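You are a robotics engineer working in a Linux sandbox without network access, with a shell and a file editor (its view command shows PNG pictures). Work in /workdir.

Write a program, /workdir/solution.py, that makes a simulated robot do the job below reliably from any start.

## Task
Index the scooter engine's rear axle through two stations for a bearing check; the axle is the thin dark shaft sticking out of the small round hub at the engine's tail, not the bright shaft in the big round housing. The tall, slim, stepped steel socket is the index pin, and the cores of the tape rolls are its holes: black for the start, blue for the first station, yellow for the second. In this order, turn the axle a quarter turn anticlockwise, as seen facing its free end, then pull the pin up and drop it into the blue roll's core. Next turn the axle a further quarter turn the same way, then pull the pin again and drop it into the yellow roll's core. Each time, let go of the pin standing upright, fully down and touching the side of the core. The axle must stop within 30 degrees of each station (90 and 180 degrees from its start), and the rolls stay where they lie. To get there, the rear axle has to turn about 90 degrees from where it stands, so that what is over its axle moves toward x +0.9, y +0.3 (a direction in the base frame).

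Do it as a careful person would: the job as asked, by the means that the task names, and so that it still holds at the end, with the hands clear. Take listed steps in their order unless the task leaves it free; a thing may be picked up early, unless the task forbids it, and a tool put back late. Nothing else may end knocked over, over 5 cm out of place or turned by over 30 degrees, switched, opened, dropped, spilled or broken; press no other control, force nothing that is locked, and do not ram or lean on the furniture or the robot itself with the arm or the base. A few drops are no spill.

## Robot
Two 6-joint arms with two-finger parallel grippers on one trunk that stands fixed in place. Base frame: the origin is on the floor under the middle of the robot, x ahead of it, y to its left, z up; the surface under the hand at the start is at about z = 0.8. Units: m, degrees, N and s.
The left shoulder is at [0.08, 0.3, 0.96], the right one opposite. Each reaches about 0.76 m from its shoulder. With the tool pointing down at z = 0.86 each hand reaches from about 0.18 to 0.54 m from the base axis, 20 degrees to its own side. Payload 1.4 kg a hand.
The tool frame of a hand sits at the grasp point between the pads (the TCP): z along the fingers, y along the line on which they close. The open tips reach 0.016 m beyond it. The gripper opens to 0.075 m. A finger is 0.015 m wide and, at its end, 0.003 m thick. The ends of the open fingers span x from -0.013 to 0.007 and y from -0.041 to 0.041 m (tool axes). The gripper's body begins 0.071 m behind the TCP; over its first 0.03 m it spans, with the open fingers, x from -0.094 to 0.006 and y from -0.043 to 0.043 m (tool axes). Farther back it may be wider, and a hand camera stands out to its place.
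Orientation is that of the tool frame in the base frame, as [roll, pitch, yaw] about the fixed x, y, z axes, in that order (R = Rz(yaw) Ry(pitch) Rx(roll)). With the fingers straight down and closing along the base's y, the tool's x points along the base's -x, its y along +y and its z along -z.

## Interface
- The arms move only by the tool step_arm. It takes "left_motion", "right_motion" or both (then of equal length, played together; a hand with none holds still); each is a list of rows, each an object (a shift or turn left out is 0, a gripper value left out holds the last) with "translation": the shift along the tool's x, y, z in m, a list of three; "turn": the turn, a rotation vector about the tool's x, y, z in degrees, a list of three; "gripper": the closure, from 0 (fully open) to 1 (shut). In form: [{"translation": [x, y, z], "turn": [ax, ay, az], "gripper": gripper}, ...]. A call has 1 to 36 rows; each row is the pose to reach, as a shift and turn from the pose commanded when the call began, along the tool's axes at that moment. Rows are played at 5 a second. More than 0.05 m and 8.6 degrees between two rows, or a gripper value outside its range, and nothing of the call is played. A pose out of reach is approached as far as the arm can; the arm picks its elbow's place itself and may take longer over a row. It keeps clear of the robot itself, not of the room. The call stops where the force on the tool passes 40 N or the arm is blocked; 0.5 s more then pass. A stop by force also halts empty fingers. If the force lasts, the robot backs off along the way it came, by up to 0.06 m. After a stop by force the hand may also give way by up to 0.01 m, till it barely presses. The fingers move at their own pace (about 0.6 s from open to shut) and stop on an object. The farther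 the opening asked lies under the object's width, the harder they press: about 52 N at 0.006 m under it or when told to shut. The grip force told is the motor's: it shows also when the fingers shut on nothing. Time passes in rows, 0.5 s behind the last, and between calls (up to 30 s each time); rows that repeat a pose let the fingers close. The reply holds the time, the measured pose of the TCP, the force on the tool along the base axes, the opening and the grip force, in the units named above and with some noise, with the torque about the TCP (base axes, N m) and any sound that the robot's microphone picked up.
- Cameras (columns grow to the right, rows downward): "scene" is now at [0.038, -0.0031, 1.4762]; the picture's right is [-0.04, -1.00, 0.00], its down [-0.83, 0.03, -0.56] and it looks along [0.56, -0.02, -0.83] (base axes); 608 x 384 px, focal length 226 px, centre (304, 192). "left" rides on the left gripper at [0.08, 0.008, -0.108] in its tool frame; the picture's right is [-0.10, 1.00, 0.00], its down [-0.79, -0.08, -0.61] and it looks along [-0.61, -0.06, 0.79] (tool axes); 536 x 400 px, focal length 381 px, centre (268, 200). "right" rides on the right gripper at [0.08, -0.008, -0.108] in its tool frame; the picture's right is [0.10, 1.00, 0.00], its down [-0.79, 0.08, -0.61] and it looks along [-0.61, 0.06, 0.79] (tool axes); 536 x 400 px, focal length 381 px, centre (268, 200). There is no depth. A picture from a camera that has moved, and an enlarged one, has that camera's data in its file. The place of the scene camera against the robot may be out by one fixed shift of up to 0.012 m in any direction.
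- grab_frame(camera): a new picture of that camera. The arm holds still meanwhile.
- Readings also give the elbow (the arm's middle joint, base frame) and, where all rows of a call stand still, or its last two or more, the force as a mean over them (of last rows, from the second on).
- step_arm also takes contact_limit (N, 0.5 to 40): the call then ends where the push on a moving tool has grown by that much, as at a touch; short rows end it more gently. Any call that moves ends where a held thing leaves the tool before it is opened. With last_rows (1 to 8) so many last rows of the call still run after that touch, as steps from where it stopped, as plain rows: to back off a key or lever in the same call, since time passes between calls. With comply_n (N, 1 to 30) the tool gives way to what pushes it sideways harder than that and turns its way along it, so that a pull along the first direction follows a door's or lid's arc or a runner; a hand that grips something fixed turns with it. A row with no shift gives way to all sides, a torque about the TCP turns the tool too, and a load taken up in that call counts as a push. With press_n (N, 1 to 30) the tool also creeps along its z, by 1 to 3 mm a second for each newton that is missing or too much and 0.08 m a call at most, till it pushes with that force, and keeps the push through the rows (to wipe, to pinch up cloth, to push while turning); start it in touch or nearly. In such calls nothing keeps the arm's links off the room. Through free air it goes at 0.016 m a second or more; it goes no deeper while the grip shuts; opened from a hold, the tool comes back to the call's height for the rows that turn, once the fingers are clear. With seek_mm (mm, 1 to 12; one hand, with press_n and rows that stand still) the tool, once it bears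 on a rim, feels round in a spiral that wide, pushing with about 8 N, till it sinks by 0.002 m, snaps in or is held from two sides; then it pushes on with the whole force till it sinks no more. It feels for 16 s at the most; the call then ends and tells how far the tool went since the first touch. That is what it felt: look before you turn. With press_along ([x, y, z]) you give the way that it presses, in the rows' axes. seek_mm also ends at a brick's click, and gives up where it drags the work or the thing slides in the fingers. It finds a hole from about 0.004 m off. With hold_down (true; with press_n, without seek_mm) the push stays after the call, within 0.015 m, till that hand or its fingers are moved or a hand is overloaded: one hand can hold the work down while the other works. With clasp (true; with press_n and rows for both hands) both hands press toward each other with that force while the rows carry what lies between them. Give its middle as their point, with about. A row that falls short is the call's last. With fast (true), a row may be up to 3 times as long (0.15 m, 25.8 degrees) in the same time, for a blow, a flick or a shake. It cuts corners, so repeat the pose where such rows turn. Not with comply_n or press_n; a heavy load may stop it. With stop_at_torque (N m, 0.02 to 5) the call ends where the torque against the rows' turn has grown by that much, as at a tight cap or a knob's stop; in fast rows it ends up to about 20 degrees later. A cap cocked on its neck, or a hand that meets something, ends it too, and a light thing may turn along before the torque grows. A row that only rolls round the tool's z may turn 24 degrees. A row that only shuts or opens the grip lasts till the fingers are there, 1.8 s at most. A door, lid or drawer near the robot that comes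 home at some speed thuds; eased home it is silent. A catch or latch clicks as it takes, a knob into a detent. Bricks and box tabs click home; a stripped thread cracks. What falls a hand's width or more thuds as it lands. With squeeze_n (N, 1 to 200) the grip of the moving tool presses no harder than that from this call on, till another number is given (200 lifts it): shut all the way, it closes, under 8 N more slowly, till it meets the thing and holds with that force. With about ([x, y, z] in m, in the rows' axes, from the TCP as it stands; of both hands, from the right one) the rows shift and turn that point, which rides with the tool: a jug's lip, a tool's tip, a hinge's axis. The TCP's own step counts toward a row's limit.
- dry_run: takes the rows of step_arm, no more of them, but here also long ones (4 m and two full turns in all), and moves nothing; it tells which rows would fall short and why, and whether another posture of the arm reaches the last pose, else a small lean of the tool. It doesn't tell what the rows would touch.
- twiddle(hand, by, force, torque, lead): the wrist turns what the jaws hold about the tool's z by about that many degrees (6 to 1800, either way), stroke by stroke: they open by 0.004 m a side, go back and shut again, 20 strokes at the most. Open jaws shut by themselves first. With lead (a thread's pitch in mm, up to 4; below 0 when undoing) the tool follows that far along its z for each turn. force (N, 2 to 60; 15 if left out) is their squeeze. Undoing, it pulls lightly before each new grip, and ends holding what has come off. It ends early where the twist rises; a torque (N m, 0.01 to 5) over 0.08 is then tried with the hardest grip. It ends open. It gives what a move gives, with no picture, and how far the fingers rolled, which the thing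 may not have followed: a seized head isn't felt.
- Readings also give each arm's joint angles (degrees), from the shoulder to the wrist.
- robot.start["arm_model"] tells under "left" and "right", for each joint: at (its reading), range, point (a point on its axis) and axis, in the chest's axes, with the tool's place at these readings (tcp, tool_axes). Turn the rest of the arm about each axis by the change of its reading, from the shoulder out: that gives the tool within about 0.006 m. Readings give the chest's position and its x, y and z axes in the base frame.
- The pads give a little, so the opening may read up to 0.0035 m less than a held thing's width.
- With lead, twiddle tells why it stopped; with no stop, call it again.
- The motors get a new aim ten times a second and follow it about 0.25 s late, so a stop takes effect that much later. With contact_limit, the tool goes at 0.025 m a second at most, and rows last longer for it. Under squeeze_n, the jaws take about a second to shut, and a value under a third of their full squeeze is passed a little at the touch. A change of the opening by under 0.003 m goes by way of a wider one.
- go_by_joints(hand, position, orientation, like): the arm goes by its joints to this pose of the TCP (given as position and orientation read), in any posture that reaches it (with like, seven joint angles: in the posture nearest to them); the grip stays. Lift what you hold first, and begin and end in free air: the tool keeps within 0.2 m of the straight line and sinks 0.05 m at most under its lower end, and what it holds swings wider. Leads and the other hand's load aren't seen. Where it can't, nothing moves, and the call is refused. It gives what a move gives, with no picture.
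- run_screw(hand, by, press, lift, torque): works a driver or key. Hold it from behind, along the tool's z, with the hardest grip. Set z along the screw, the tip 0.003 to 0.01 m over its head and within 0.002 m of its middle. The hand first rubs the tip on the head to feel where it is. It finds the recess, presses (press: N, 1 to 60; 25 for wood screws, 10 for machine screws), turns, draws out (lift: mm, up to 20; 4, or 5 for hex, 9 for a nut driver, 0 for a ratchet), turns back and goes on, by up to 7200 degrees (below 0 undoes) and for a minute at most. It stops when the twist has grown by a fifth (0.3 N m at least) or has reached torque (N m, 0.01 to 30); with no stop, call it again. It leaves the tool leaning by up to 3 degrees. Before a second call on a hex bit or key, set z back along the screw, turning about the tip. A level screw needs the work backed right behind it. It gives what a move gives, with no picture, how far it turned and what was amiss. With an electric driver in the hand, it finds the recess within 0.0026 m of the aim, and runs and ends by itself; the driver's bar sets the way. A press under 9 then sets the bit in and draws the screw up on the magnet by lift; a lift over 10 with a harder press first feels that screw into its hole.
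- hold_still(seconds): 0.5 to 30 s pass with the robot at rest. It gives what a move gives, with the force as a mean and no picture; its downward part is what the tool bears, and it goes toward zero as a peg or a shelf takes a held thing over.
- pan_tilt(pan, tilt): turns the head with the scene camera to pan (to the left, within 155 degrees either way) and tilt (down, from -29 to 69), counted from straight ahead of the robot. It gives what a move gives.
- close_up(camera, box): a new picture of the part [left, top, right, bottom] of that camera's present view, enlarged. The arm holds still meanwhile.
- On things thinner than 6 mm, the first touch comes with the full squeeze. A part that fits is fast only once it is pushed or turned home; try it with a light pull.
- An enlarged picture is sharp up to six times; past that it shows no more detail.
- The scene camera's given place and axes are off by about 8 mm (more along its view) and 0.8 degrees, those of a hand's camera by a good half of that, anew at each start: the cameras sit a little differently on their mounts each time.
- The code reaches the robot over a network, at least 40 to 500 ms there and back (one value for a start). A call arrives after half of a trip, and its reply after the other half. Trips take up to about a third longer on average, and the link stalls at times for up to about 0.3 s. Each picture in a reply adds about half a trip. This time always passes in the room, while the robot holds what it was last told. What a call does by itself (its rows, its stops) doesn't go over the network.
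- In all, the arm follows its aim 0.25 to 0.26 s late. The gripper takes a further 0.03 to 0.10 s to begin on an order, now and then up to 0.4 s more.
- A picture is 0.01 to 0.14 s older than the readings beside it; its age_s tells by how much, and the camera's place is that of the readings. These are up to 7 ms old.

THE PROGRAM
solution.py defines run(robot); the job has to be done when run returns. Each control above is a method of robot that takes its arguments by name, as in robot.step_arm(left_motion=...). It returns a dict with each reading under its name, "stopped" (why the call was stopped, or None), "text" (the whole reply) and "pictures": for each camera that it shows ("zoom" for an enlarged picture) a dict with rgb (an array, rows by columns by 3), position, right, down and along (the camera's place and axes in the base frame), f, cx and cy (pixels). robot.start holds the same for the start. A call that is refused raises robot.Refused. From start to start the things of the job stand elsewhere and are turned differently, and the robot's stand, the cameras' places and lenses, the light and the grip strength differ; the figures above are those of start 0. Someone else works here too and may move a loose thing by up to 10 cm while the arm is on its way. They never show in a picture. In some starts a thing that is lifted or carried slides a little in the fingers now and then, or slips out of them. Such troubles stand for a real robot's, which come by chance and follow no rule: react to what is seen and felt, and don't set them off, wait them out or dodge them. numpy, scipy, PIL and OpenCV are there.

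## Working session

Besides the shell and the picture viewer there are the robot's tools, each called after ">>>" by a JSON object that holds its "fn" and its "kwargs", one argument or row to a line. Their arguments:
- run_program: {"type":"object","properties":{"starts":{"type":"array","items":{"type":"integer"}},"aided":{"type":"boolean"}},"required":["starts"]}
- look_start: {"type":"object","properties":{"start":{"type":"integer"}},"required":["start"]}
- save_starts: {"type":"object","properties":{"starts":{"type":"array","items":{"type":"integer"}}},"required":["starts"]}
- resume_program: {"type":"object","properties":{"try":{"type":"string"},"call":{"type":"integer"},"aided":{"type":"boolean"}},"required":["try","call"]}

Start 0 reads:
time: 0.0
left_position: [0.3973, 0.3024, 0.8862]
left_orientation: [179.8, 0.2, 179.9]
left_ft_force: [0.0, 0.6, -0.1]
left_wrist_torque: [0.02, 0.0, -0.04]
left_finger_gap: 0.075
left_finger_force: 0.1
left_joint angles: [-0.3, 26.6, 0.0, 93.2, 60.1, 90.2, -0.3]
left_elbow: [0.198, 0.301, 1.196]
right_position: [0.3951, -0.299, 0.8851]
right_orientation: [-179.7, -0.4, -179.5]
right_ft_force: [-1.5, -0.1, 0.8]
right_wrist_torque: [-0.03, 0.03, 0.02]
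right_finger_gap: 0.075
right_finger_force: 0.0
right_joint angles: [0.3, 26.7, 0.0, 93.3, 60.4, 90.3, -0.3]
right_elbow: [0.1989, -0.299, 1.1961]
chest position: [0.0, 0.0001, 0.9603]
chest axes: [[1.0, 0.0, 0.0], [0.0, 1.0, 0.0], [0.0, 0.0, 1.0]]
head pan, tilt: [-2.1, 55.7]
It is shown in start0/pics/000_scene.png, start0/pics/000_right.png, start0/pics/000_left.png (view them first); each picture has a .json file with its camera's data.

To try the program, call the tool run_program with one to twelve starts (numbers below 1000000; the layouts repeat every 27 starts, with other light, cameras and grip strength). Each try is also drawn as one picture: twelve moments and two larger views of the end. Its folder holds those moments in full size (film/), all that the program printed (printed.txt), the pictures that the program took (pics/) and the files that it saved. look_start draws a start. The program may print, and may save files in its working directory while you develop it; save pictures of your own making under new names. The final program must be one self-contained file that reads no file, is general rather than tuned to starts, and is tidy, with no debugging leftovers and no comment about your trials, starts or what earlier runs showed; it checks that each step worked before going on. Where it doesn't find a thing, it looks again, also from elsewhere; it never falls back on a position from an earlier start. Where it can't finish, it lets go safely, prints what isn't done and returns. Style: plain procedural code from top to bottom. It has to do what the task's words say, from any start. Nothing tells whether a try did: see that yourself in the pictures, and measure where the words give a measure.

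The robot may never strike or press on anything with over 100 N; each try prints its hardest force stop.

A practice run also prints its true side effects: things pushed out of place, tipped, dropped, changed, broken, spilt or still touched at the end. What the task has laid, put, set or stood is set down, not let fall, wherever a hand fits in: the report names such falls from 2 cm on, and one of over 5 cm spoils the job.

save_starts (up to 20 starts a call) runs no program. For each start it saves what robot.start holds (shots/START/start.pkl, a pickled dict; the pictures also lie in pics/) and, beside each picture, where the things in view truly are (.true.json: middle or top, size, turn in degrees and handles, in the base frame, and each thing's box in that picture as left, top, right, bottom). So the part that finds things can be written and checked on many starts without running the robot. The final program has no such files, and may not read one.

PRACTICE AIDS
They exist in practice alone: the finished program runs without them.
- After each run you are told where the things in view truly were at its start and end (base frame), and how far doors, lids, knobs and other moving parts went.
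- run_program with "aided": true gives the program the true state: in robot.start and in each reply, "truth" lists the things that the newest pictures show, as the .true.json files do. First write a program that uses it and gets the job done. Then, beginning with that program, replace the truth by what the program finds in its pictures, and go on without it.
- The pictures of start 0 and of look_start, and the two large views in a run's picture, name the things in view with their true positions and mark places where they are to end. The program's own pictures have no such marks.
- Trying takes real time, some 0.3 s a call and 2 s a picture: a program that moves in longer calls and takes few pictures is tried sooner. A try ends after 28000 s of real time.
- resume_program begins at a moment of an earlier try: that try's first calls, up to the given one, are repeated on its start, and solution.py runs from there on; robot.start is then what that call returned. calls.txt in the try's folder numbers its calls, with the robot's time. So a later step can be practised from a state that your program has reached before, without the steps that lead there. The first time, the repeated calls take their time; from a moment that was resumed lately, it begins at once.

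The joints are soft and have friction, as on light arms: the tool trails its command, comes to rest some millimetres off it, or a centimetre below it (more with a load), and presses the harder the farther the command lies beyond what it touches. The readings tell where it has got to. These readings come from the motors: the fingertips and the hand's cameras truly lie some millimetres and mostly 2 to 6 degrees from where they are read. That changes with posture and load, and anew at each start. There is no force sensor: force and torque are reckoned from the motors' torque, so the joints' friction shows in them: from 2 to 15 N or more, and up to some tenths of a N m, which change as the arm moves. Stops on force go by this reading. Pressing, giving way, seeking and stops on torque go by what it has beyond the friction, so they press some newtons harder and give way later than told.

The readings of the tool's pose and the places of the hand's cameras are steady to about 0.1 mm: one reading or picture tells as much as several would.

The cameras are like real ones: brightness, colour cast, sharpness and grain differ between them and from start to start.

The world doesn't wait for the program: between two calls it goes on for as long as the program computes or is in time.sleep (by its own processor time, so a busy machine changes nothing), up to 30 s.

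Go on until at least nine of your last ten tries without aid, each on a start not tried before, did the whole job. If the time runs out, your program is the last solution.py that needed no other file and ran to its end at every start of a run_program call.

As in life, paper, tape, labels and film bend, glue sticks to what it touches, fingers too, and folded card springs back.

```bash
cd /workdir; ls -laR . | head -50; cat start0/pics/*.json; nproc; free -g; python3 --version
```

```text
.:
total 16
drwxr-xr-x  4 agent agent 4096 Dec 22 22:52 .
drwxr-xr-x 22 root  root  4096 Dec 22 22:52 ..
drwxr-xr-x  2 agent agent 4096 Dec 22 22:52 pics
drwxr-xr-x  3 agent agent 4096 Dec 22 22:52 start0

./pics:
total 8
drwxr-xr-x 2 agent agent 4096 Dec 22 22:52 .
drwxr-xr-x 4 agent agent 4096 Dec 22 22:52 ..

./start0:
total 12
drwxr-xr-x 3 agent agent 4096 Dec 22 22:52 .
drwxr-xr-x 4 agent agent 4096 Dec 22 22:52 ..
drwxr-xr-x 2 agent agent 4096 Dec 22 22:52 pics

./start0/pics:
total 1064
drwxr-xr-x 2 agent agent   4096 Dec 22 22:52 .
drwxr-xr-x 3 agent agent   4096 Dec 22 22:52 ..
-rw-r--r-- 1 agent agent    197 Jan  1  1970 000_left.json
-rw-r--r-- 1 agent agent 340637 Jan  1  1970 000_left.png
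-rw-r--r-- 1 agent agent    200 Jan  1  1970 000_right.json
-rw-r--r-- 1 agent agent 314001 Jan  1  1970 000_right.png
-rw-r--r-- 1 agent agent    198 Jan  1  1970 000_scene.json
-rw-r--r-- 1 agent agent 406384 Jan  1  1970 000_scene.png
{"position": [0.3177, 0.3094, 0.9943], "right": [0.0993, 0.995, 0.0049], "down": [0.7855, -0.0814, 0.6135], "along": [0.6108, -0.0571, -0.7897], "f": 381.3, "cx": 268.0, "cy": 200.0, "age_s": 0.12}{"position": [0.3165, -0.3068, 0.9939], "right": [-0.1059, 0.9944, -0.0032], "down": [0.7912, 0.0862, 0.6056], "along": [0.6024, 0.0615, -0.7958], "f": 381.3, "cx": 268.0, "cy": 200.0, "age_s": 0.115}{"position": [0.038, -0.0031, 1.4762], "right": [-0.0362, -0.9993, 0.0], "down": [-0.8252, 0.0299, -0.564], "along": [0.5636, -0.0204, -0.8258], "f": 226.5, "cx": 304.0, "cy": 192.0, "age_s": 0.117}2
               total        used        free      shared  buff/cache   available
Mem:               3           0           3           0           0           3
Swap:              0           0           0
Python 3.13.15
```

View /workdir/start0/pics/000_scene.png

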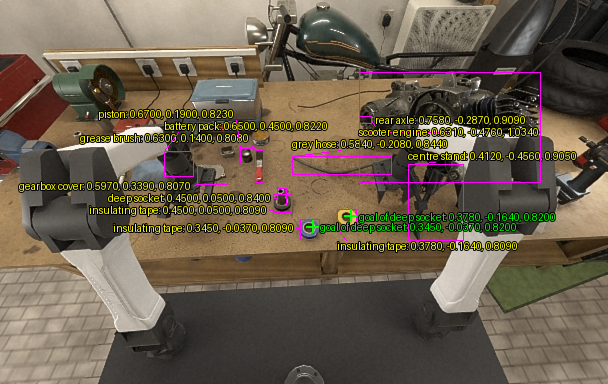

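View /workdir/start0/pics/000_right.png

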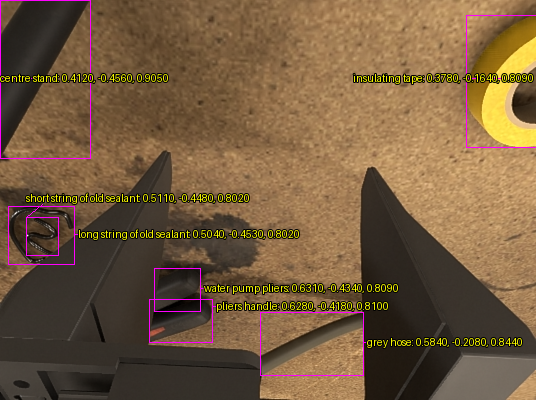

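View /workdir/start0/pics/000_left.png

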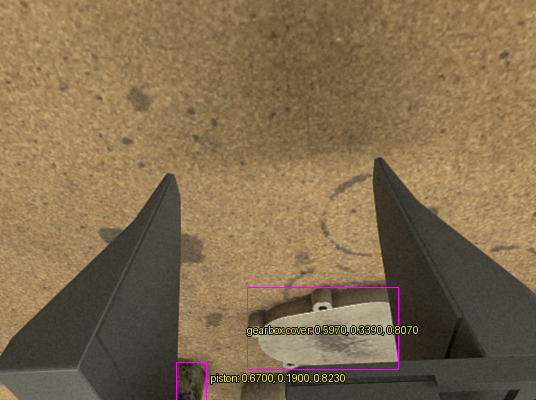

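>>> {"fn": "save_starts", "kwargs": {
  "starts": [0,1,2,3,4,5,6,7,8,9,10,11,12,13,14,15,16,17,18,19]
}}

```text
shots/0: start.pkl, pics/000_scene.true.json, pics/000_right.true.json, pics/000_left.true.json
shots/1: start.pkl, pics/000_scene.true.json, pics/000_right.true.json, pics/000_left.true.json
shots/2: start.pkl, pics/000_scene.true.json, pics/000_right.true.json, pics/000_left.true.json
shots/3: start.pkl, pics/000_scene.true.json, pics/000_right.true.json, pics/000_left.true.json
shots/4: start.pkl, pics/000_scene.true.json, pics/000_right.true.json, pics/000_left.true.json
shots/5: start.pkl, pics/000_scene.true.json, pics/000_right.true.json, pics/000_left.true.json
shots/6: start.pkl, pics/000_scene.true.json, pics/000_right.true.json, pics/000_left.true.json
shots/7: start.pkl, pics/000_scene.true.json, pics/000_right.true.json, pics/000_left.true.json
shots/8: start.pkl, pics/000_scene.true.json, pics/000_right.true.json, pics/000_left.true.json
shots/9: start.pkl, pics/000_scene.true.json, pics/000_right.true.json, pics/000_left.true.json
shots/10: start.pkl, pics/000_scene.true.json, pics/000_right.true.json, pics/000_left.true.json
shots/11: start.pkl, pics/000_scene.true.json, pics/000_right.true.json, pics/000_left.true.json
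start 12: the simulator could not run this start; take another
shots/13: start.pkl, pics/000_scene.true.json, pics/000_right.true.json, pics/000_left.true.json
shots/14: start.pkl, pics/000_scene.true.json, pics/000_right.true.json, pics/000_left.true.json
shots/15: start.pkl, pics/000_scene.true.json, pics/000_right.true.json, pics/000_left.true.json
shots/16: start.pkl, pics/000_scene.true.json, pics/000_right.true.json, pics/000_left.true.json
shots/17: start.pkl, pics/000_scene.true.json, pics/000_right.true.json, pics/000_left.true.json
shots/18: start.pkl, pics/000_scene.true.json, pics/000_right.true.json, pics/000_left.true.json
start 19: the simulator could not run this start; take another
```

>>> {"fn": "look_start", "kwargs": {
  "start": 1
}}

```text
time: 0.0
left_position: [0.3064, 0.3026, 1.0333]
left_orientation: [179.6, 0.2, 180.0]
left_ft_force: [0.3, 0.6, -0.2]
left_wrist_torque: [0.01, 0.01, 0.01]
left_finger_gap: 0.075
left_finger_force: 0.0
left_joint angles: [-0.2, 4.8, 0.0, 87.4, 87.6, 90.4, -0.2]
left_elbow: [0.102, 0.3, 1.223]
right_position: [0.2378, -0.4613, 1.034]
right_orientation: [179.9, 0.3, 179.6]
right_ft_force: [0.1, 0.7, 0.3]
right_wrist_torque: [-0.03, -0.02, -0.03]
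right_finger_gap: 0.075
right_finger_force: 0.1
right_joint angles: [-36.2, 1.4, 0.0, 90.8, 87.6, 89.7, -35.9]
right_elbow: [0.0811, -0.3161, 1.2239]
chest position: [0.0001, -0.0001, 0.9601]
chest axes: [[1.0, 0.0, 0.0], [0.0, 1.0, 0.0], [0.0, 0.0, 1.0]]
head pan, tilt: [20.6, 57.3]
pictures: runs/002_start1/pics/000_scene.png, runs/002_start1/pics/000_right.png, runs/002_start1/pics/000_left.png
```

>>> {"fn": "save_starts", "kwargs": {
  "starts": [20,21,22,23,24,25,26,27,28,29,39,46]
}}

```text
shots/20: start.pkl, pics/000_scene.true.json, pics/000_right.true.json, pics/000_left.true.json
shots/21: start.pkl, pics/000_scene.true.json, pics/000_right.true.json, pics/000_left.true.json
shots/22: start.pkl, pics/000_scene.true.json, pics/000_right.true.json, pics/000_left.true.json
shots/23: start.pkl, pics/000_scene.true.json, pics/000_right.true.json, pics/000_left.true.json
shots/24: start.pkl, pics/000_scene.true.json, pics/000_right.true.json, pics/000_left.true.json
shots/25: start.pkl, pics/000_scene.true.json, pics/000_right.true.json, pics/000_left.true.json
start 26: the simulator could not run this start; take another
shots/27: start.pkl, pics/000_scene.true.json, pics/000_right.true.json, pics/000_left.true.json
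shots/28: start.pkl, pics/000_scene.true.json, pics/000_right.true.json, pics/000_left.true.json
shots/29: start.pkl, pics/000_scene.true.json, pics/000_right.true.json, pics/000_left.true.json
shots/39: start.pkl, pics/000_scene.true.json, pics/000_right.true.json, pics/000_left.true.json
shots/46: start.pkl, pics/000_scene.true.json, pics/000_right.true.json, pics/000_left.true.json
```

```bash
cd /workdir; ls shots/0 shots/0/pics; cat shots/0/pics/000_scene.true.json; echo; python3 -c "
import pickle
d=pickle.load(open('shots/0/start.pkl','rb'))
for k,v in d.items():
    if k!='pictures': print(k, ':', v)
print({k:{kk:(vv if kk!='rgb' else vv.shape) for kk,vv in v.items()} for k,v in d['pictures'].items()})
"
```

```text
shots/0:
pics
start.pkl

shots/0/pics:
000_left.json
000_left.png
000_left.true.json
000_right.json
000_right.png
000_right.true.json
000_scene.json
000_scene.png
000_scene.true.json
{"time_s": 0.0, "things": [{"name": "rear axle", "centre": [0.758, -0.287, 0.909], "handles": [[0.752, -0.272, 0.909]], "moves": "turns", "axis": [-0.33, 0.94, 0.0], "pivot": [0.76, -0.295, 0.909], "now": 0.0, "shut_open": [0.0, 360.0], "box": [359, 116, 371, 123]}, {"name": "deep socket", "centre": [0.45, 0.05, 0.84], "size": [0.024, 0.024, 0.08], "yaw": -90.0, "tilt": 0, "foot_top_z": [0.8, 0.88], "box": [277, 188, 286, 205]}, {"name": "insulating tape", "centre": [0.345, -0.037, 0.809], "size": [0.062, 0.062, 0.019], "yaw": -49.0, "tilt": 0, "foot_top_z": [0.8, 0.819], "box": [300, 219, 319, 239]}, {"name": "insulating tape", "centre": [0.378, -0.164, 0.809], "size": [0.062, 0.062, 0.019], "yaw": 148.0, "tilt": 0, "foot_top_z": [0.8, 0.819], "box": [337, 209, 356, 228]}, {"name": "centre stand", "centre": [0.412, -0.456, 0.905], "moves": "turns", "axis": [0.33, -0.94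, 0.0], "pivot": [0.453, -0.451, 0.96], "now": -0.0, "shut_open": [85.0, 0.0], "box": [408, 164, 463, 240]}, {"name": "long string of old sealant", "centre": [0.504, -0.453, 0.802], "corners": [[0.536, -0.461, 0.802], [0.491, -0.426, 0.802], [0.483, -0.449, 0.802], [0.517, -0.469, 0.802]], "top_z": 0.802}, {"name": "short string of old sealant", "centre": [0.511, -0.448, 0.802], "corners": [[0.53, -0.443, 0.802], [0.5, -0.44, 0.802], [0.492, -0.448, 0.802], [0.517, -0.457, 0.802]], "top_z": 0.802}, {"name": "grey hose", "centre": [0.584, -0.208, 0.844], "corners": [[0.664, 0.007, 0.806], [0.664, 0.007, 0.806], [0.527, -0.412, 0.944], [0.527, -0.412, 0.944]], "top_z": 0.944, "box": [292, 156, 391, 174]}, {"name": "gearbox cover", "centre": [0.597, 0.339, 0.807], "size": [0.149, 0.101, 0.014], "yaw": -86.0, "tilt": 0, "foot_top_z": [0.8, 0.814], "box": [197, 163, 227, 184]}, {"name": "water pump pliers", "centre": [0.631, -0.434, 0.809], "size": [0.187, 0.19, 0.018], "yaw": -90.0, "tilt": 0, "foot_top_z": [0.8, 0.818]}, {"name": "insulating tape", "centre": [0.45, 0.05, 0.809], "size": [0.062, 0.062, 0.019], "yaw": -90.0, "tilt": 0, "foot_top_z": [0.8, 0.819], "box": [273, 194, 291, 212]}, {"name": "pliers handle", "centre": [0.628, -0.418, 0.81], "moves": "turns", "axis": [0.0, 0.0, -1.0], "pivot": [0.664, -0.513, 0.8], "now": -0.0, "shut_open": [-3.0, 28.0]}, {"name": "grease brush", "centre": [0.63, 0.14, 0.808], "size": [0.155, 0.03, 0.016], "yaw": 2.0, "tilt": 0, "foot_top_z": [0.8, 0.816], "handles": [[0.584, 0.138, 0.808]], "box": [255, 150, 263, 182]}, {"name": "battery pack", "centre": [0.65, 0.45, 0.822], "size": [0.072, 0.044, 0.112], "yaw": -90.0, "tilt": 90, "foot_top_z": [0.8, 0.843], "box": [164, 151, 193, 176]}, {"name": "piston", "centre": [0.67, 0.19, 0.823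], "size": [0.04, 0.04, 0.045], "yaw": -70.0, "tilt": 0, "foot_top_z": [0.8, 0.845], "box": [240, 148, 253, 163]}, {"name": "scooter engine", "centre": [0.631, -0.476, 1.034], "size": [0.487, 0.37, 0.272], "yaw": -161.0, "tilt": 90, "foot_top_z": [0.848, 1.219], "box": [359, 72, 540, 182]}]}
stopped : None
text : time: 0.0
left_position: [0.3973, 0.3024, 0.8862]
left_orientation: [179.8, 0.2, 179.9]
left_ft_force: [0.0, 0.6, -0.1]
left_wrist_torque: [0.02, 0.0, -0.04]
left_finger_gap: 0.075
left_finger_force: 0.1
left_joint angles: [-0.3, 26.6, 0.0, 93.2, 60.1, 90.2, -0.3]
left_elbow: [0.198, 0.301, 1.196]
right_position: [0.3951, -0.299, 0.8851]
right_orientation: [-179.7, -0.4, -179.5]
right_ft_force: [-1.5, -0.1, 0.8]
right_wrist_torque: [-0.03, 0.03, 0.02]
right_finger_gap: 0.075
right_finger_force: 0.0
right_joint angles: [0.3, 26.7, 0.0, 93.3, 60.4, 90.3, -0.3]
right_elbow: [0.1989, -0.299, 1.1961]
chest position: [0.0, 0.0001, 0.9603]
chest axes: [[1.0, 0.0, 0.0], [0.0, 1.0, 0.0], [0.0, 0.0, 1.0]]
head pan, tilt: [-2.1, 55.7]
time : 0.0
left_position : [0.3973, 0.3024, 0.8862]
left_orientation : [179.8, 0.2, 179.9]
left_ft_force : [0.0, 0.6, -0.1]
left_wrist_torque : [0.02, 0.0, -0.04]
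left_finger_gap : 0.075
left_finger_force : 0.1
left_joint angles : [-0.3, 26.6, 0.0, 93.2, 60.1, 90.2, -0.3]
left_elbow : [0.198, 0.301, 1.196]
right_position : [0.3951, -0.299, 0.8851]
right_orientation : [-179.7, -0.4, -179.5]
right_ft_force : [-1.5, -0.1, 0.8]
right_wrist_torque : [-0.03, 0.03, 0.02]
right_finger_gap : 0.075
right_finger_force : 0.0
right_joint angles : [0.3, 26.7, 0.0, 93.3, 60.4, 90.3, -0.3]
right_elbow : [0.1989, -0.299, 1.1961]
chest position : [0.0, 0.0001, 0.9603]
chest axes : [[1.0, 0.0, 0.0], [0.0, 1.0, 0.0], [0.0, 0.0, 1.0]]
head pan, tilt : [-2.1, 55.7]
arm_model : {'left': {'at': [-0.27, 26.6, 0.0, 93.16, 60.09, 90.22, -0.33], 'range': [[-148.0, 173.0], [-88.0, 118.0], [0.0, 0.0], [2.0, 175.0], [-88.0, 88.0], [2.0, 178.0], [-118.0, 118.0]], 'point': [[0.06, 0.3, -0.0409], [0.08, 0.3001, 0.0], [0.08, 0.3001, 0.0], [0.1982, 0.3006, 0.2361], [0.4407, 0.3017, 0.1666], [0.4804, 0.3019, 0.0927], [0.441, 0.3019, 0.0573]], 'axis': [[0.0, 0.0, -1.0], [-0.0046, 1.0, 0.0], [0.0, 0.0, 0.0], [-0.0046, 1.0, 0.0], [-0.0046, 1.0, 0.0], [1.0, 0.0046, 0.0028], [-0.0028, -0.0038, 1.0]], 'slides': [False, False, False, False, False, False, False], 'tcp': [0.3973, 0.3024, -0.0738], 'tool_axes': [[-1.0, 0.0011, -0.0028], [0.0011, 1.0, 0.0038], [0.0028, 0.0038, -1.0]]}, 'right': {'at': [0.29, 26.75, 0.0, 93.26, 60.44, 90.29, -0.25], 'range': [[-148.0, 173.0], [-88.0, 118.0], [0.0, 0.0], [2.0, 175.0], [-88.0, 88.0], [2.0, 178.0], [-118.0, 118.0]], 'point': [[0.06, -0.3, -0.0409], [0.08, -0.2999, 0.0], [0.08, -0.2999, 0.0], [0.1988, -0.2993, 0.2358], [0.441, -0.298, 0.1652], [0.4799, -0.2979, 0.0909], [0.4401, -0.2982, 0.0559]], 'axis': [[0.0, 0.0, 1.0], [-0.0051, 1.0, 0.0], [0.0, 0.0, 0.0], [-0.0051, 1.0, 0.0], [-0.0051, 1.0, 0.0], [-1.0, -0.0051, 0.0078], [-0.0078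, -0.0051, -1.0]], 'slides': [False, False, False, False, False, False, False], 'tcp': [0.3951, -0.2993, -0.0748], 'tool_axes': [[-0.9999, -0.0095, 0.0078], [-0.0096, 0.9999, -0.005], [-0.0078, -0.0051, -1.0]]}}
{'scene': {'position': array([ 0.038 , -0.0031,  1.4762]), 'right': array([-0.0362, -0.9993,  0.    ]), 'down': array([-0.8252,  0.0299, -0.564 ]), 'along': array([ 0.5636, -0.0204, -0.8258]), 'f': 226.5, 'cx': 304.0, 'cy': 192.0, 'age_s': 0.117, 'rgb': (384, 608, 3)}, 'right': {'position': array([ 0.3165, -0.3068,  0.9939]), 'right': array([-0.1059,  0.9944, -0.0032]), 'down': array([0.7912, 0.0862, 0.6056]), 'along': array([ 0.6024,  0.0615, -0.7958]), 'f': 381.3, 'cx': 268.0, 'cy': 200.0, 'age_s': 0.115, 'rgb': (400, 536, 3)}, 'left': {'position': array([0.3177, 0.3094, 0.9943]), 'right': array([0.0993, 0.995 , 0.0049]), 'down': array([ 0.7855, -0.0814,  0.6135]), 'along': array([ 0.6108, -0.0571, -0.7897]), 'f': 381.3, 'cx': 268.0, 'cy': 200.0, 'age_s': 0.12, 'rgb': (400, 536, 3)}}
```

View /workdir/runs/002_start1/pics/000_scene.png

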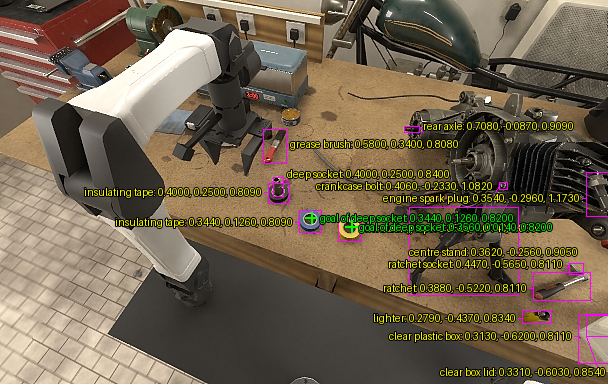

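```bash
cd /workdir; cat > tab.py <<'E'
import json,glob,pickle,os,numpy as np
for s in sorted(int(x) for x in os.listdir('shots')):
    if not os.path.exists(f'shots/{s}/start.pkl'): continue
    d=pickle.load(open(f'shots/{s}/start.pkl','rb'))
    th={}
    for c in ['scene','left','right']:
        for t in json.load(open(f'shots/{s}/pics/000_{c}.true.json'))['things']:
            th[(t['name'],tuple(t['centre']))]=t
    ax=[t for k,t in th.items() if k[0]=='rear axle']
    so=[t['centre'] for k,t in th.items() if k[0]=='deep socket']
    ta=[t['centre'][:2] for k,t in th.items() if k[0]=='insulating tape']
    en=[(t['centre'],t['yaw']) for k,t in th.items() if k[0]=='scooter engine']
    print(s,'ax',[(a['centre'],a['axis'],a['now']) for a in ax],'so',so,'ta',ta,en)
    print('     L',d['left_position'],'R',d['right_position'],d['head pan, tilt'],d['pictures']['scene']['f'],d['pictures']['left']['f'],d['pictures']['scene']['position'])
E
python3 tab.py
```

```text
0 ax [([0.758, -0.287, 0.909], [-0.33, 0.94, 0.0], 0.0)] so [[0.45, 0.05, 0.84]] ta [[0.345, -0.037], [0.378, -0.164], [0.45, 0.05]] [([0.631, -0.476, 1.034], -161.0)]
     L [0.3973, 0.3024, 0.8862] R [0.3951, -0.299, 0.8851] [-2.1, 55.7] 226.5 381.3 [ 0.038  -0.0031  1.4762]
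1 ax [([0.708, -0.087, 0.909], [-0.33, 0.94, 0.0], 0.0)] so [[0.4, 0.25, 0.84]] ta [[0.344, 0.126], [0.356, 0.014], [0.4, 0.25]] []
     L [0.3064, 0.3026, 1.0333] R [0.2378, -0.4613, 1.034] [20.6, 57.3] 257.5 381.3 [0.0306 0.0289 1.4738]
2 ax [([0.758, -0.187, 0.909], [-0.33, 0.94, 0.0], 0.0)] so [[0.45, 0.15, 0.84]] ta [[0.378, 0.02], [0.361, -0.092], [0.45, 0.15]] [([0.631, -0.376, 1.034], -161.0)]
     L [0.3969, 0.3003, 0.8866] R [0.3878, -0.2223, 0.886] [-12.3, 48.4] 287.5 381.3 [ 0.0452 -0.0198  1.4875]
3 ax [([0.758, -0.287, 0.909], [-0.33, 0.94, 0.0], 0.0)] so [[0.45, 0.05, 0.84]] ta [[0.355, -0.097], [0.347, -0.198], [0.45, 0.05]] []
     L [0.3995, 0.3027, 0.8867] R [0.3976, -0.2986, 0.8853] [-11.3, 54.8] 280.1 381.3 [ 0.0377 -0.0168  1.4776]
4 ax [([0.758, -0.387, 0.909], [-0.33, 0.94, 0.0], 0.0)] so [[0.45, -0.05, 0.84]] ta [[0.353, -0.15], [0.376, -0.257], [0.45, -0.05]] []
     L [0.3987, 0.2998, 0.8858] R [0.3975, -0.299, 0.8847] [-4.3, 55.1] 301.6 381.3 [ 0.0387 -0.0063  1.4771]
5 ax [([0.708, -0.237, 0.909], [-0.33, 0.94, 0.0], 0.0)] so [[0.4, 0.1, 0.84]] ta [[0.356, -0.01], [0.291, -0.122], [0.4, 0.1]] []
     L [0.3966, 0.2995, 0.8851] R [0.3885, -0.2237, 0.8848] [-17.3, 51.7] 288.3 381.3 [ 0.0393 -0.0266  1.4823]
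6 ax [([0.708, -0.237, 0.909], [-0.33, 0.94, 0.0], 0.0)] so [[0.4, 0.1, 0.84]] ta [[0.424, -0.008], [0.286, -0.144], [0.4, 0.1]] []
     L [0.3967, 0.3017, 0.8858] R [0.3892, -0.2211, 0.8854] [-7.2, 49.0] 231.6 381.3 [ 0.046  -0.0116  1.4866]
7 ax [([0.708, -0.137, 0.909], [-0.33, 0.94, 0.0], 0.0)] so [[0.4, 0.2, 0.84]] ta [[0.362, 0.073], [0.304, -0.049], [0.4, 0.2]] []
     L [0.306, 0.2976, 1.0329] R [0.2384, -0.4622, 1.0342] [-17.7, 46.7] 232.5 381.3 [ 0.0449 -0.029   1.4903]
8 ax [([0.708, -0.237, 0.909], [-0.33, 0.94, 0.0], 0.0)] so [[0.4, 0.1, 0.84]] ta [[0.435, -0.093], [0.28, -0.102], [0.4, 0.1]] [([0.581, -0.426, 1.034], -161.0)]
     L [0.3985, 0.3014, 0.886] R [0.3894, -0.2206, 0.8862] [-18.0, 56.9] 267.6 381.3 [ 0.0323 -0.0255  1.4745]
9 ax [([0.708, -0.187, 0.909], [-0.33, 0.94, 0.0], 0.0)] so [[0.4, 0.15, 0.84]] ta [[0.344, 0.048], [0.375, -0.064], [0.4, 0.15]] [([0.581, -0.376, 1.034], -161.0)]
     L [0.3982, 0.3031, 0.8851] R [0.3869, -0.2199, 0.8846] [-1.7, 48.2] 281.2 381.3 [ 0.0475 -0.0028  1.4878]
10 ax [([0.708, -0.187, 0.909], [-0.33, 0.94, 0.0], 0.0)] so [[0.4, 0.15, 0.84]] ta [[0.377, 0.056], [0.299, -0.11], [0.4, 0.15]] [([0.581, -0.376, 1.034], -161.0)]
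     L [0.3983, 0.2994, 0.8865] R [0.3892, -0.2207, 0.885] [-16.6, 58.0] 226.5 381.3 [ 0.0314 -0.023   1.4728]
11 ax [([0.708, -0.087, 0.909], [-0.33, 0.94, 0.0], 0.0)] so [[0.4, 0.25, 0.84]] ta [[0.362, 0.097], [0.36, -0.008], [0.4, 0.25]] []
     L [0.3056, 0.3029, 1.0335] R [0.2376, -0.462, 1.0344] [1.2, 56.1] 233.2 381.3 [0.0374 0.0018 1.4756]
13 ax [([0.708, -0.137, 0.909], [-0.33, 0.94, 0.0], 0.0)] so [[0.4, 0.2, 0.84]] ta [[0.425, 0.047], [0.346, -0.043], [0.4, 0.2]] []
     L [0.3055, 0.2976, 1.0332] R [0.2385, -0.4619, 1.0341] [-0.4, 49.4] 265.4 381.3 [ 4.6200e-02 -6.0000e-04  1.4859e+00]
14 ax [([0.708, -0.137, 0.909], [-0.33, 0.94, 0.0], 0.0)] so [[0.4, 0.2, 0.84]] ta [[0.343, 0.106], [0.39, -0.057], [0.4, 0.2]] []
     L [0.3058, 0.2975, 1.0335] R [0.2382, -0.4621, 1.0342] [-2.0, 58.4] 249.6 381.3 [ 0.0342 -0.0028  1.4724]
15 ax [([0.758, -0.187, 0.909], [-0.33, 0.94, 0.0], 0.0)] so [[0.45, 0.15, 0.84]] ta [[0.361, 0.046], [0.381, -0.074], [0.45, 0.15]] [([0.631, -0.376, 1.034], -161.0)]
     L [0.3987, 0.3016, 0.8894] R [0.389, -0.221, 0.8858] [-3.1, 51.8] 253.4 381.3 [ 0.0431 -0.0049  1.4821]
16 ax [([0.708, -0.137, 0.909], [-0.33, 0.94, 0.0], 0.0)] so [[0.4, 0.2, 0.84]] ta [[0.334, 0.114], [0.378, -0.024], [0.4, 0.2]] []
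     L [0.3061, 0.2983, 1.0331] R [0.2374, -0.4623, 1.034] [19.0, 55.1] 308.1 381.3 [0.0342 0.0277 1.4771]
17 ax [([0.758, -0.187, 0.909], [-0.33, 0.94, 0.0], 0.0)] so [[0.45, 0.15, 0.84]] ta [[0.327, 0.044], [0.362, -0.061], [0.45, 0.15]] [([0.631, -0.376, 1.034], -161.0)]
     L [0.3981, 0.2992, 0.8864] R [0.3874, -0.2215, 0.8856] [-0.9, 49.4] 263.0 381.3 [ 0.0462 -0.0015  1.4859]
18 ax [([0.758, -0.187, 0.909], [-0.33, 0.94, 0.0], 0.0)] so [[0.45, 0.15, 0.84]] ta [[0.43, 0.031], [0.397, -0.098], [0.45, 0.15]] [([0.631, -0.376, 1.034], -161.0)]
     L [0.3979, 0.2987, 0.8859] R [0.3883, -0.2214, 0.8857] [-4.2, 52.7] 227.0 381.3 [ 0.0418 -0.0065  1.4807]
20 ax [([0.708, -0.087, 0.909], [-0.33, 0.94, 0.0], 0.0)] so [[0.4, 0.25, 0.84]] ta [[0.303, 0.118], [0.423, -0.002], [0.4, 0.25]] []
     L [0.306, 0.2998, 1.0326] R [0.237, -0.4622, 1.034] [18.3, 53.0] 254.2 381.3 [0.0372 0.0275 1.4803]
21 ax [([0.708, -0.087, 0.909], [-0.33, 0.94, 0.0], 0.0)] so [[0.4, 0.25, 0.84]] ta [[0.415, 0.073], [0.288, 0.068], [0.4, 0.25]] []
     L [0.3054, 0.3025, 1.0332] R [0.2379, -0.4618, 1.0345] [23.7, 57.1] 283.6 381.3 [0.0291 0.0331 1.4741]
22 ax [([0.708, -0.237, 0.909], [-0.33, 0.94, 0.0], 0.0)] so [[0.4, 0.1, 0.84]] ta [[0.308, -0.119], [0.399, -0.148], [0.4, 0.1]] [([0.581, -0.426, 1.034], -161.0)]
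     L [0.3971, 0.3017, 0.8859] R [0.388, -0.2216, 0.8852] [-26.8, 50.3] 229.2 381.3 [ 0.0353 -0.0411  1.4845]
23 ax [([0.708, -0.187, 0.909], [-0.33, 0.94, 0.0], 0.0)] so [[0.4, 0.15, 0.84]] ta [[0.365, 0.033], [0.311, -0.1], [0.4, 0.15]] [([0.581, -0.376, 1.034], -161.0)]
     L [0.3978, 0.2977, 0.8886] R [0.3914, -0.2176, 0.8872] [0.4, 51.4] 264.0 381.3 [4.3700e-02 7.0000e-04 1.4827e+00]
24 ax [([0.708, -0.137, 0.909], [-0.33, 0.94, 0.0], 0.0)] so [[0.4, 0.2, 0.84]] ta [[0.385, 0.083], [0.387, -0.023], [0.4, 0.2]] []
     L [0.3059, 0.3027, 1.0338] R [0.2369, -0.4637, 1.035] [-4.6, 52.5] 315.5 381.3 [ 0.042 -0.007  1.481]
25 ax [([0.758, -0.187, 0.909], [-0.33, 0.94, 0.0], 0.0)] so [[0.45, 0.15, 0.84]] ta [[0.358, 0.145], [0.345, -0.085], [0.45, 0.15]] []
     L [0.3984, 0.2995, 0.8865] R [0.3886, -0.2219, 0.8857] [-4.5, 55.8] 315.2 381.3 [ 0.0376 -0.0067  1.476 ]
27 ax [([0.758, -0.287, 0.909], [-0.33, 0.94, 0.0], 0.0)] so [[0.45, 0.05, 0.84]] ta [[0.345, -0.037], [0.378, -0.164], [0.45, 0.05]] []
     L [0.3976, 0.3016, 0.8866] R [0.3983, -0.3008, 0.8856] [7.9, 58.6] 279.6 381.3 [0.0332 0.011  1.4721]
28 ax [([0.708, -0.087, 0.909], [-0.33, 0.94, 0.0], 0.0)] so [[0.4, 0.25, 0.84]] ta [[0.344, 0.126], [0.356, 0.014], [0.4, 0.25]] []
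     L [0.3061, 0.3012, 1.0331] R [0.2379, -0.4612, 1.0337] [15.5, 53.9] 309.1 381.3 [0.0373 0.0231 1.4788]
29 ax [([0.758, -0.187, 0.909], [-0.33, 0.94, 0.0], 0.0)] so [[0.45, 0.15, 0.84]] ta [[0.378, 0.02], [0.361, -0.092], [0.45, 0.15]] []
     L [0.3971, 0.3017, 0.886] R [0.3888, -0.2206, 0.8858] [-0.3, 55.3] 271.3 381.3 [ 3.8500e-02 -4.0000e-04  1.4768e+00]
39 ax [([0.708, -0.137, 0.909], [-0.33, 0.94, 0.0], 0.0)] so [[0.4, 0.2, 0.84]] ta [[0.426, 0.087], [0.384, -0.023], [0.4, 0.2]] []
     L [0.3061, 0.3004, 1.0336] R [0.2381, -0.464, 1.0349] [9.3, 47.0] 239.9 381.3 [0.0477 0.0153 1.4898]
46 ax [([0.708, -0.137, 0.909], [-0.33, 0.94, 0.0], 0.0)] so [[0.4, 0.2, 0.84]] ta [[0.36, 0.054], [0.356, -0.05], [0.4, 0.2]] []
     L [0.3064, 0.3022, 1.0334] R [0.2388, -0.4628, 1.0345] [21.7, 52.2] 295.6 381.3 [0.0364 0.0328 1.4815]
```

```bash
cd /workdir; mkdir -p my; python3 -c "
from PIL import Image,ImageDraw
import os
S=sorted(int(x) for x in os.listdir('shots') if os.path.exists(f'shots/{x}/start.pkl'))
for k in range(0,len(S),9):
    im=Image.new('RGB',(608*3,384*3))
    for i,s in enumerate(S[k:k+9]):
        a=Image.open(f'shots/{s}/pics/000_scene.png').convert('RGB'); ImageDraw.Draw(a).text((5,5),str(s),fill=(255,0,0)); im.paste(a,((i%3)*608,(i//3)*384))
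    im.save(f'my/m{k//9}.png')
"
```

```text
(no output)
```

View /workdir/my/m0.png

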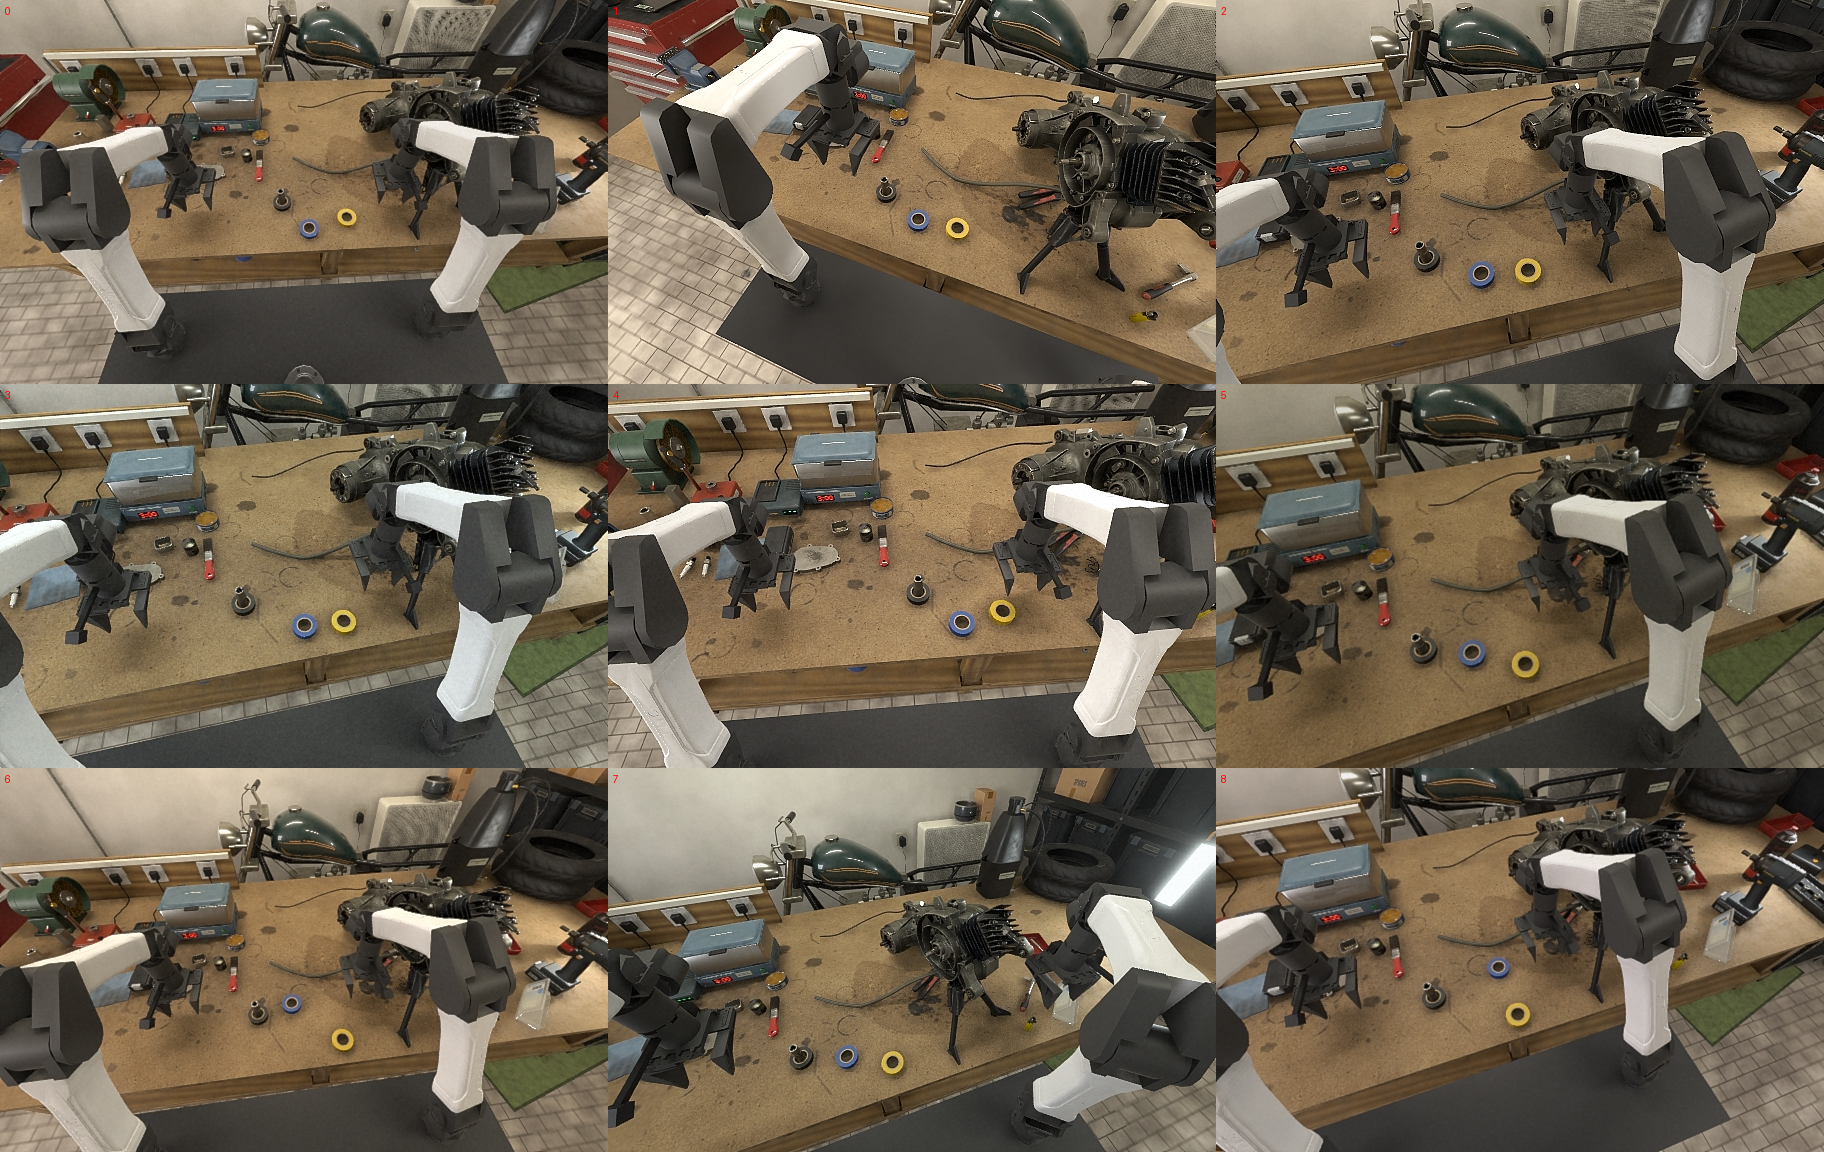

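```bash
cd /workdir; cat > solution.py <<'E'
import numpy as np, json
def proj(p,X):
    d=np.array(X)-p['position']; z=d@p['along']
    return p['cx']+p['f']*(d@p['right'])/z, p['cy']+p['f']*(d@p['down'])/z
def run(robot):
    T=robot.start['truth']
    print(json.dumps(T)[:6000])
    print([m for m in dir(robot) if not m.startswith('_')])
    th=T if isinstance(T,list) else T['things']
    ax=[t for t in th if t['name']=='rear axle'][0]
    so=[t for t in th if t['name']=='deep socket'][0]
    r=robot.pan_tilt(pan=0,tilt=45)
    print(r['text'], r['pictures'].keys())
    r=robot.grab_frame(camera='scene'); p=r['pictures']['scene']
    print(r['text'])
    for X,w in ((ax['centre'],25),(ax['centre'],50),(ax['centre'],110),(so['centre'],25),(np.array(so['centre'])+[-0.03,-0.12,-0.03],80)):
        u,v=proj(p,X)
        r=robot.close_up(camera='scene',box=[int(u-w),int(v-w*0.7),int(u+w),int(v+w*0.7)])
        z=r['pictures']['zoom']; print({k:(v if k!='rgb' else v.shape) for k,v in z.items()}, r['time'] if 'time' in r else None)
        print(r['text'])
E
```

```text
(no output)
```

>>> {"fn": "run_program", "kwargs": {
  "starts": [1],
  "aided": true
}}

```text
start 1: the program ran to its end; ended at 5 s after 7 calls; force stops 0; side effects: none; picture: runs/004_start1/film.png
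truly, at the start (base frame, m): rear axle middle [0.708, -0.087, 0.909], turned to 0.0 degrees (shut 0.0, open 360.0); deep socket middle [0.4, 0.25, 0.84], turned -90.0 degrees; insulating tape middle [0.344, 0.126, 0.809], turned -45.0 degrees; insulating tape middle [0.356, 0.014, 0.809], turned 30.0 degrees; lighter flint wheel middle [0.276, -0.437, 0.865], turned to -0.0 degrees (shut 0.0, open 360.0); lighter gas key middle [0.271, -0.439, 0.859], slid to -0.0 (shut 0.0, open 0.003); lighter middle [0.279, -0.437, 0.834], turned -165.0 degrees; clear box lid middle [0.331, -0.603, 0.854], turned to 69.0 degrees (shut 0.0, open 170.0); engine spark plug middle [0.354, -0.296, 1.173], turned to 0.0 degrees (shut 0.0, open 360.0); insulating tape middle [0.4, 0.25, 0.809], turned -90.0 degrees; centre stand middle [0.362, -0.256, 0.905], turned to -0.0 degrees (shut 85.0, open 0.0); ratchet middle [0.388, -0.522, 0.811], turned 129.0 degrees; clear plastic box middle [0.313, -0.62, 0.811], turned 132.0 degrees; crankcase bolt middle [0.406, -0.233, 1.082], turned -161.0 degrees; ratchet socket middle [0.447, -0.565, 0.811], turned to 0.0 degrees (shut 0.0, open 360.0); grease brush middle [0.58, 0.34, 0.808], turned 2.0 degrees
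truly, at the end (base frame, m): rear axle middle [0.708, -0.087, 0.909], turned to 0.0 degrees (shut 0.0, open 360.0); deep socket middle [0.4, 0.25, 0.84], turned -90.0 degrees; insulating tape middle [0.344, 0.126, 0.809], turned -45.0 degrees; insulating tape middle [0.356, 0.014, 0.809], turned 30.0 degrees; lighter flint wheel middle [0.276, -0.437, 0.865], turned to -0.0 degrees (shut 0.0, open 360.0); lighter gas key middle [0.271, -0.439, 0.859], slid to -0.0 (shut 0.0, open 0.003); lighter middle [0.279, -0.437, 0.834], turned -165.0 degrees; clear box lid middle [0.331, -0.603, 0.854], turned to 69.0 degrees (shut 0.0, open 170.0); engine spark plug middle [0.354, -0.296, 1.173], turned to 0.0 degrees (shut 0.0, open 360.0); insulating tape middle [0.4, 0.25, 0.809], turned -90.0 degrees; centre stand middle [0.362, -0.256, 0.905], turned to -0.0 degrees (shut 85.0, open 0.0); ratchet middle [0.388, -0.522, 0.811], turned 129.0 degrees; clear plastic box middle [0.313, -0.62, 0.811], turned 132.0 degrees; ratchet socket middle [0.447, -0.565, 0.811], turned to 0.0 degrees (shut 0.0, open 360.0); grease brush middle [0.58, 0.34, 0.808], turned 2.0 degrees; driver chuck middle [0.464, -0.733, 0.982], turned to -0.0 degrees (shut 0.0, open 360.0)
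truly, parts that move: rear axle turns from 0 (shut) to 360 (open) degrees: 0 at the start, 0 to 0 on the way, 0 at the end; lighter flint wheel turns from 0 (shut) to 360 (open) degrees: -0 at the start, -0 to -0 on the way, -0 at the end; lighter gas key slides from 0 (shut) to 3 (open) mm: -0 at the start, -0 to -0 on the way, -0 at the end; clear box lid turns from 0 (shut) to 170 (open) degrees: 69 at the start, 69 to 69 on the way, 69 at the end; engine spark plug turns from 0 (shut) to 360 (open) degrees: 0 at the start, 0 to 0 on the way, 0 at the end; centre stand turns from 85 (shut) to 0 (open) degrees: -0 at the start, -0 to -0 on the way, -0 at the end; ratchet socket turns from 0 (shut) to 360 (open) degrees: 0 at the start, 0 to 0 on the way, 0 at the end; driver chuck turns from 0 (shut) to 360 (open) degrees: -0 at the start, -0 to -0 on the way, -0 at the end
.58, 0.34, 0.808], "size": [0.155, 0.03, 0.016], "yaw": 2.0, "tilt": 0, "foot_top_z": [0.8, 0.816], "handles": [[0.534, 0.338, 0.808]]}]
['Refused', 'start']
time: 1.5
left_position: [0.3064, 0.3028, 1.0333]
left_orientation: [179.6, 0.2, -179.9]
left_ft_force: [-0.1, 0.6, -0.4]
left_wrist_torque: [0.0, -0.01, 0.02]
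left_finger_gap: 0.075
left_finger_force: 0.0
left_joint angles: [-0.3, 4.8, 0.0, 87.4, 87.6, 90.4, -0.2]
left_elbow: [0.102, 0.3, 1.223]
right_position: [0.2378, -0.4612, 1.034]
right_orientation: [179.9, 0.3, 179.7]
right_ft_force: [0.1, -0.5, 0.2]
right_wrist_torque: [-0.01, 0.01, 0.01]
right_finger_gap: 0.075
right_finger_force: 0.1
right_joint angles: [-36.2, 1.4, 0.0, 90.8, 87.6, 89.7, -35.8]
right_elbow: [0.0811, -0.3161, 1.2239]
chest position: [0.0001, -0.0001, 0.9601]
chest axes: [[1.0, 0.0, 0.0], [0.0, 1.0, 0.0], [0.0, 0.0, 1.0]]
head pan, tilt: [0.1, 45.0] dict_keys([])
taken
{'position': array([5.120e-02, 2.000e-04, 1.493e+00]), 'right': array([ 0.0017, -1.    ,  0.    ]), 'down': array([-0.7075, -0.0012, -0.7068]), 'along': array([ 0.7068,  0.0012, -0.7075]), 'f': 2825.6, 'cx': 29.7, 'cy': 362.1, 'age_s': 0.045, 'rgb': (384, 608, 3)} None
10.97 times; it has an f, cx and cy of its own
{'position': array([5.120e-02, 2.000e-04, 1.493e+00]), 'right': array([ 0.0017, -1.    ,  0.    ]), 'down': array([-0.7075, -0.0012, -0.7068]), 'along': array([ 0.7068,  0.0012, -0.7075]), 'f': 1412.8, 'cx': 166.9, 'cy': 279.8, 'age_s': 0.043, 'rgb': (384, 608, 3)} None
5.49 times; it has an f, cx and cy of its own
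{'position': array([5.120e-02, 2.000e-04, 1.493e+00]), 'right': array([ 0.0017, -1.    ,  0.    ]), 'down': array([-0.7075, -0.0012, -0.7068]), 'along': array([ 0.7068,  0.0012, -0.7075]), 'f': 642.2, 'cx': 241.7, 'cy': 231.9, 'age_s': 0.037, 'rgb': (384, 608, 3)} None
2.49 times; it has an f, cx and cy of its own
{'position': array([5.120e-02, 2.000e-04, 1.493e+00]), 'right': array([ 0.0017, -1.    ,  0.    ]), 'down': array([-0.7075, -0.0012, -0.7068]), 'along': array([ 0.7068,  0.0012, -0.7075]), 'f': 2825.6, 'cx': 1302.4, 'cy': -658.3, 'age_s': 0.031, 'rgb': (384, 608, 3)} None
10.97 times; it has an f, cx and cy of its own
{'position': array([5.120e-02, 2.000e-04, 1.493e+00]), 'right': array([ 0.0017, -1.    ,  0.    ]), 'down': array([-0.7075, -0.0012, -0.7068]), 'along': array([ 0.7068,  0.0012, -0.7075]), 'f': 883.0, 'cx': 465.1, 'cy': -126.9, 'age_s': 0.032, 'rgb': (384, 608, 3)} None
3.43 times; it has an f, cx and cy of its own
```

```bash
cd /workdir; ls runs/004_start1 runs/004_start1/*; cat runs/004_start1/calls.txt; cat > mont.py <<'E'
import sys
from PIL import Image,ImageDraw
out=sys.argv[1]; n=int(sys.argv[2]); fs=sys.argv[3:]
ims=[Image.open(f).convert('RGB') for f in fs]
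w=max(i.width for i in ims); h=max(i.height for i in ims)
M=Image.new('RGB',(w*n,h*((len(ims)+n-1)//n)))
for k,(i,f) in enumerate(zip(ims,fs)):
    ImageDraw.Draw(i).text((4,4),f[-34:],fill=(255,0,0)); M.paste(i,((k%n)*w,(k//n)*h))
M.save(out)
E
python3 mont.py my/a.png 3 runs/004_start1/pics/00[1-9]*.png
```

```text
runs/004_start1/calls.txt
runs/004_start1/film.png
runs/004_start1/printed.txt
runs/004_start1/solution.py

runs/004_start1:
calls.txt
film
film.png
pics
printed.txt
solution.py

runs/004_start1/film:
00_0s.png
01_0s.png
02_0s.png
03_2s.png
04_2s.png
05_2s.png
06_2s.png
07_2s.png
08_2s.png
09_5s.png
10_5s.png
11_5s.png

runs/004_start1/pics:
000_left.json
000_left.png
000_right.json
000_right.png
000_scene.json
000_scene.png
002_scene.json
002_scene.png
003_zoom.json
003_zoom.png
004_zoom.json
004_zoom.png
005_zoom.json
005_zoom.png
006_zoom.json
006_zoom.png
007_zoom.json
007_zoom.png
1 1.5 s pan_tilt
2 1.8 s grab_frame
3 2.3 s close_up
4 2.9 s close_up
5 3.5 s close_up
6 4.0 s close_up
7 4.6 s close_up
```

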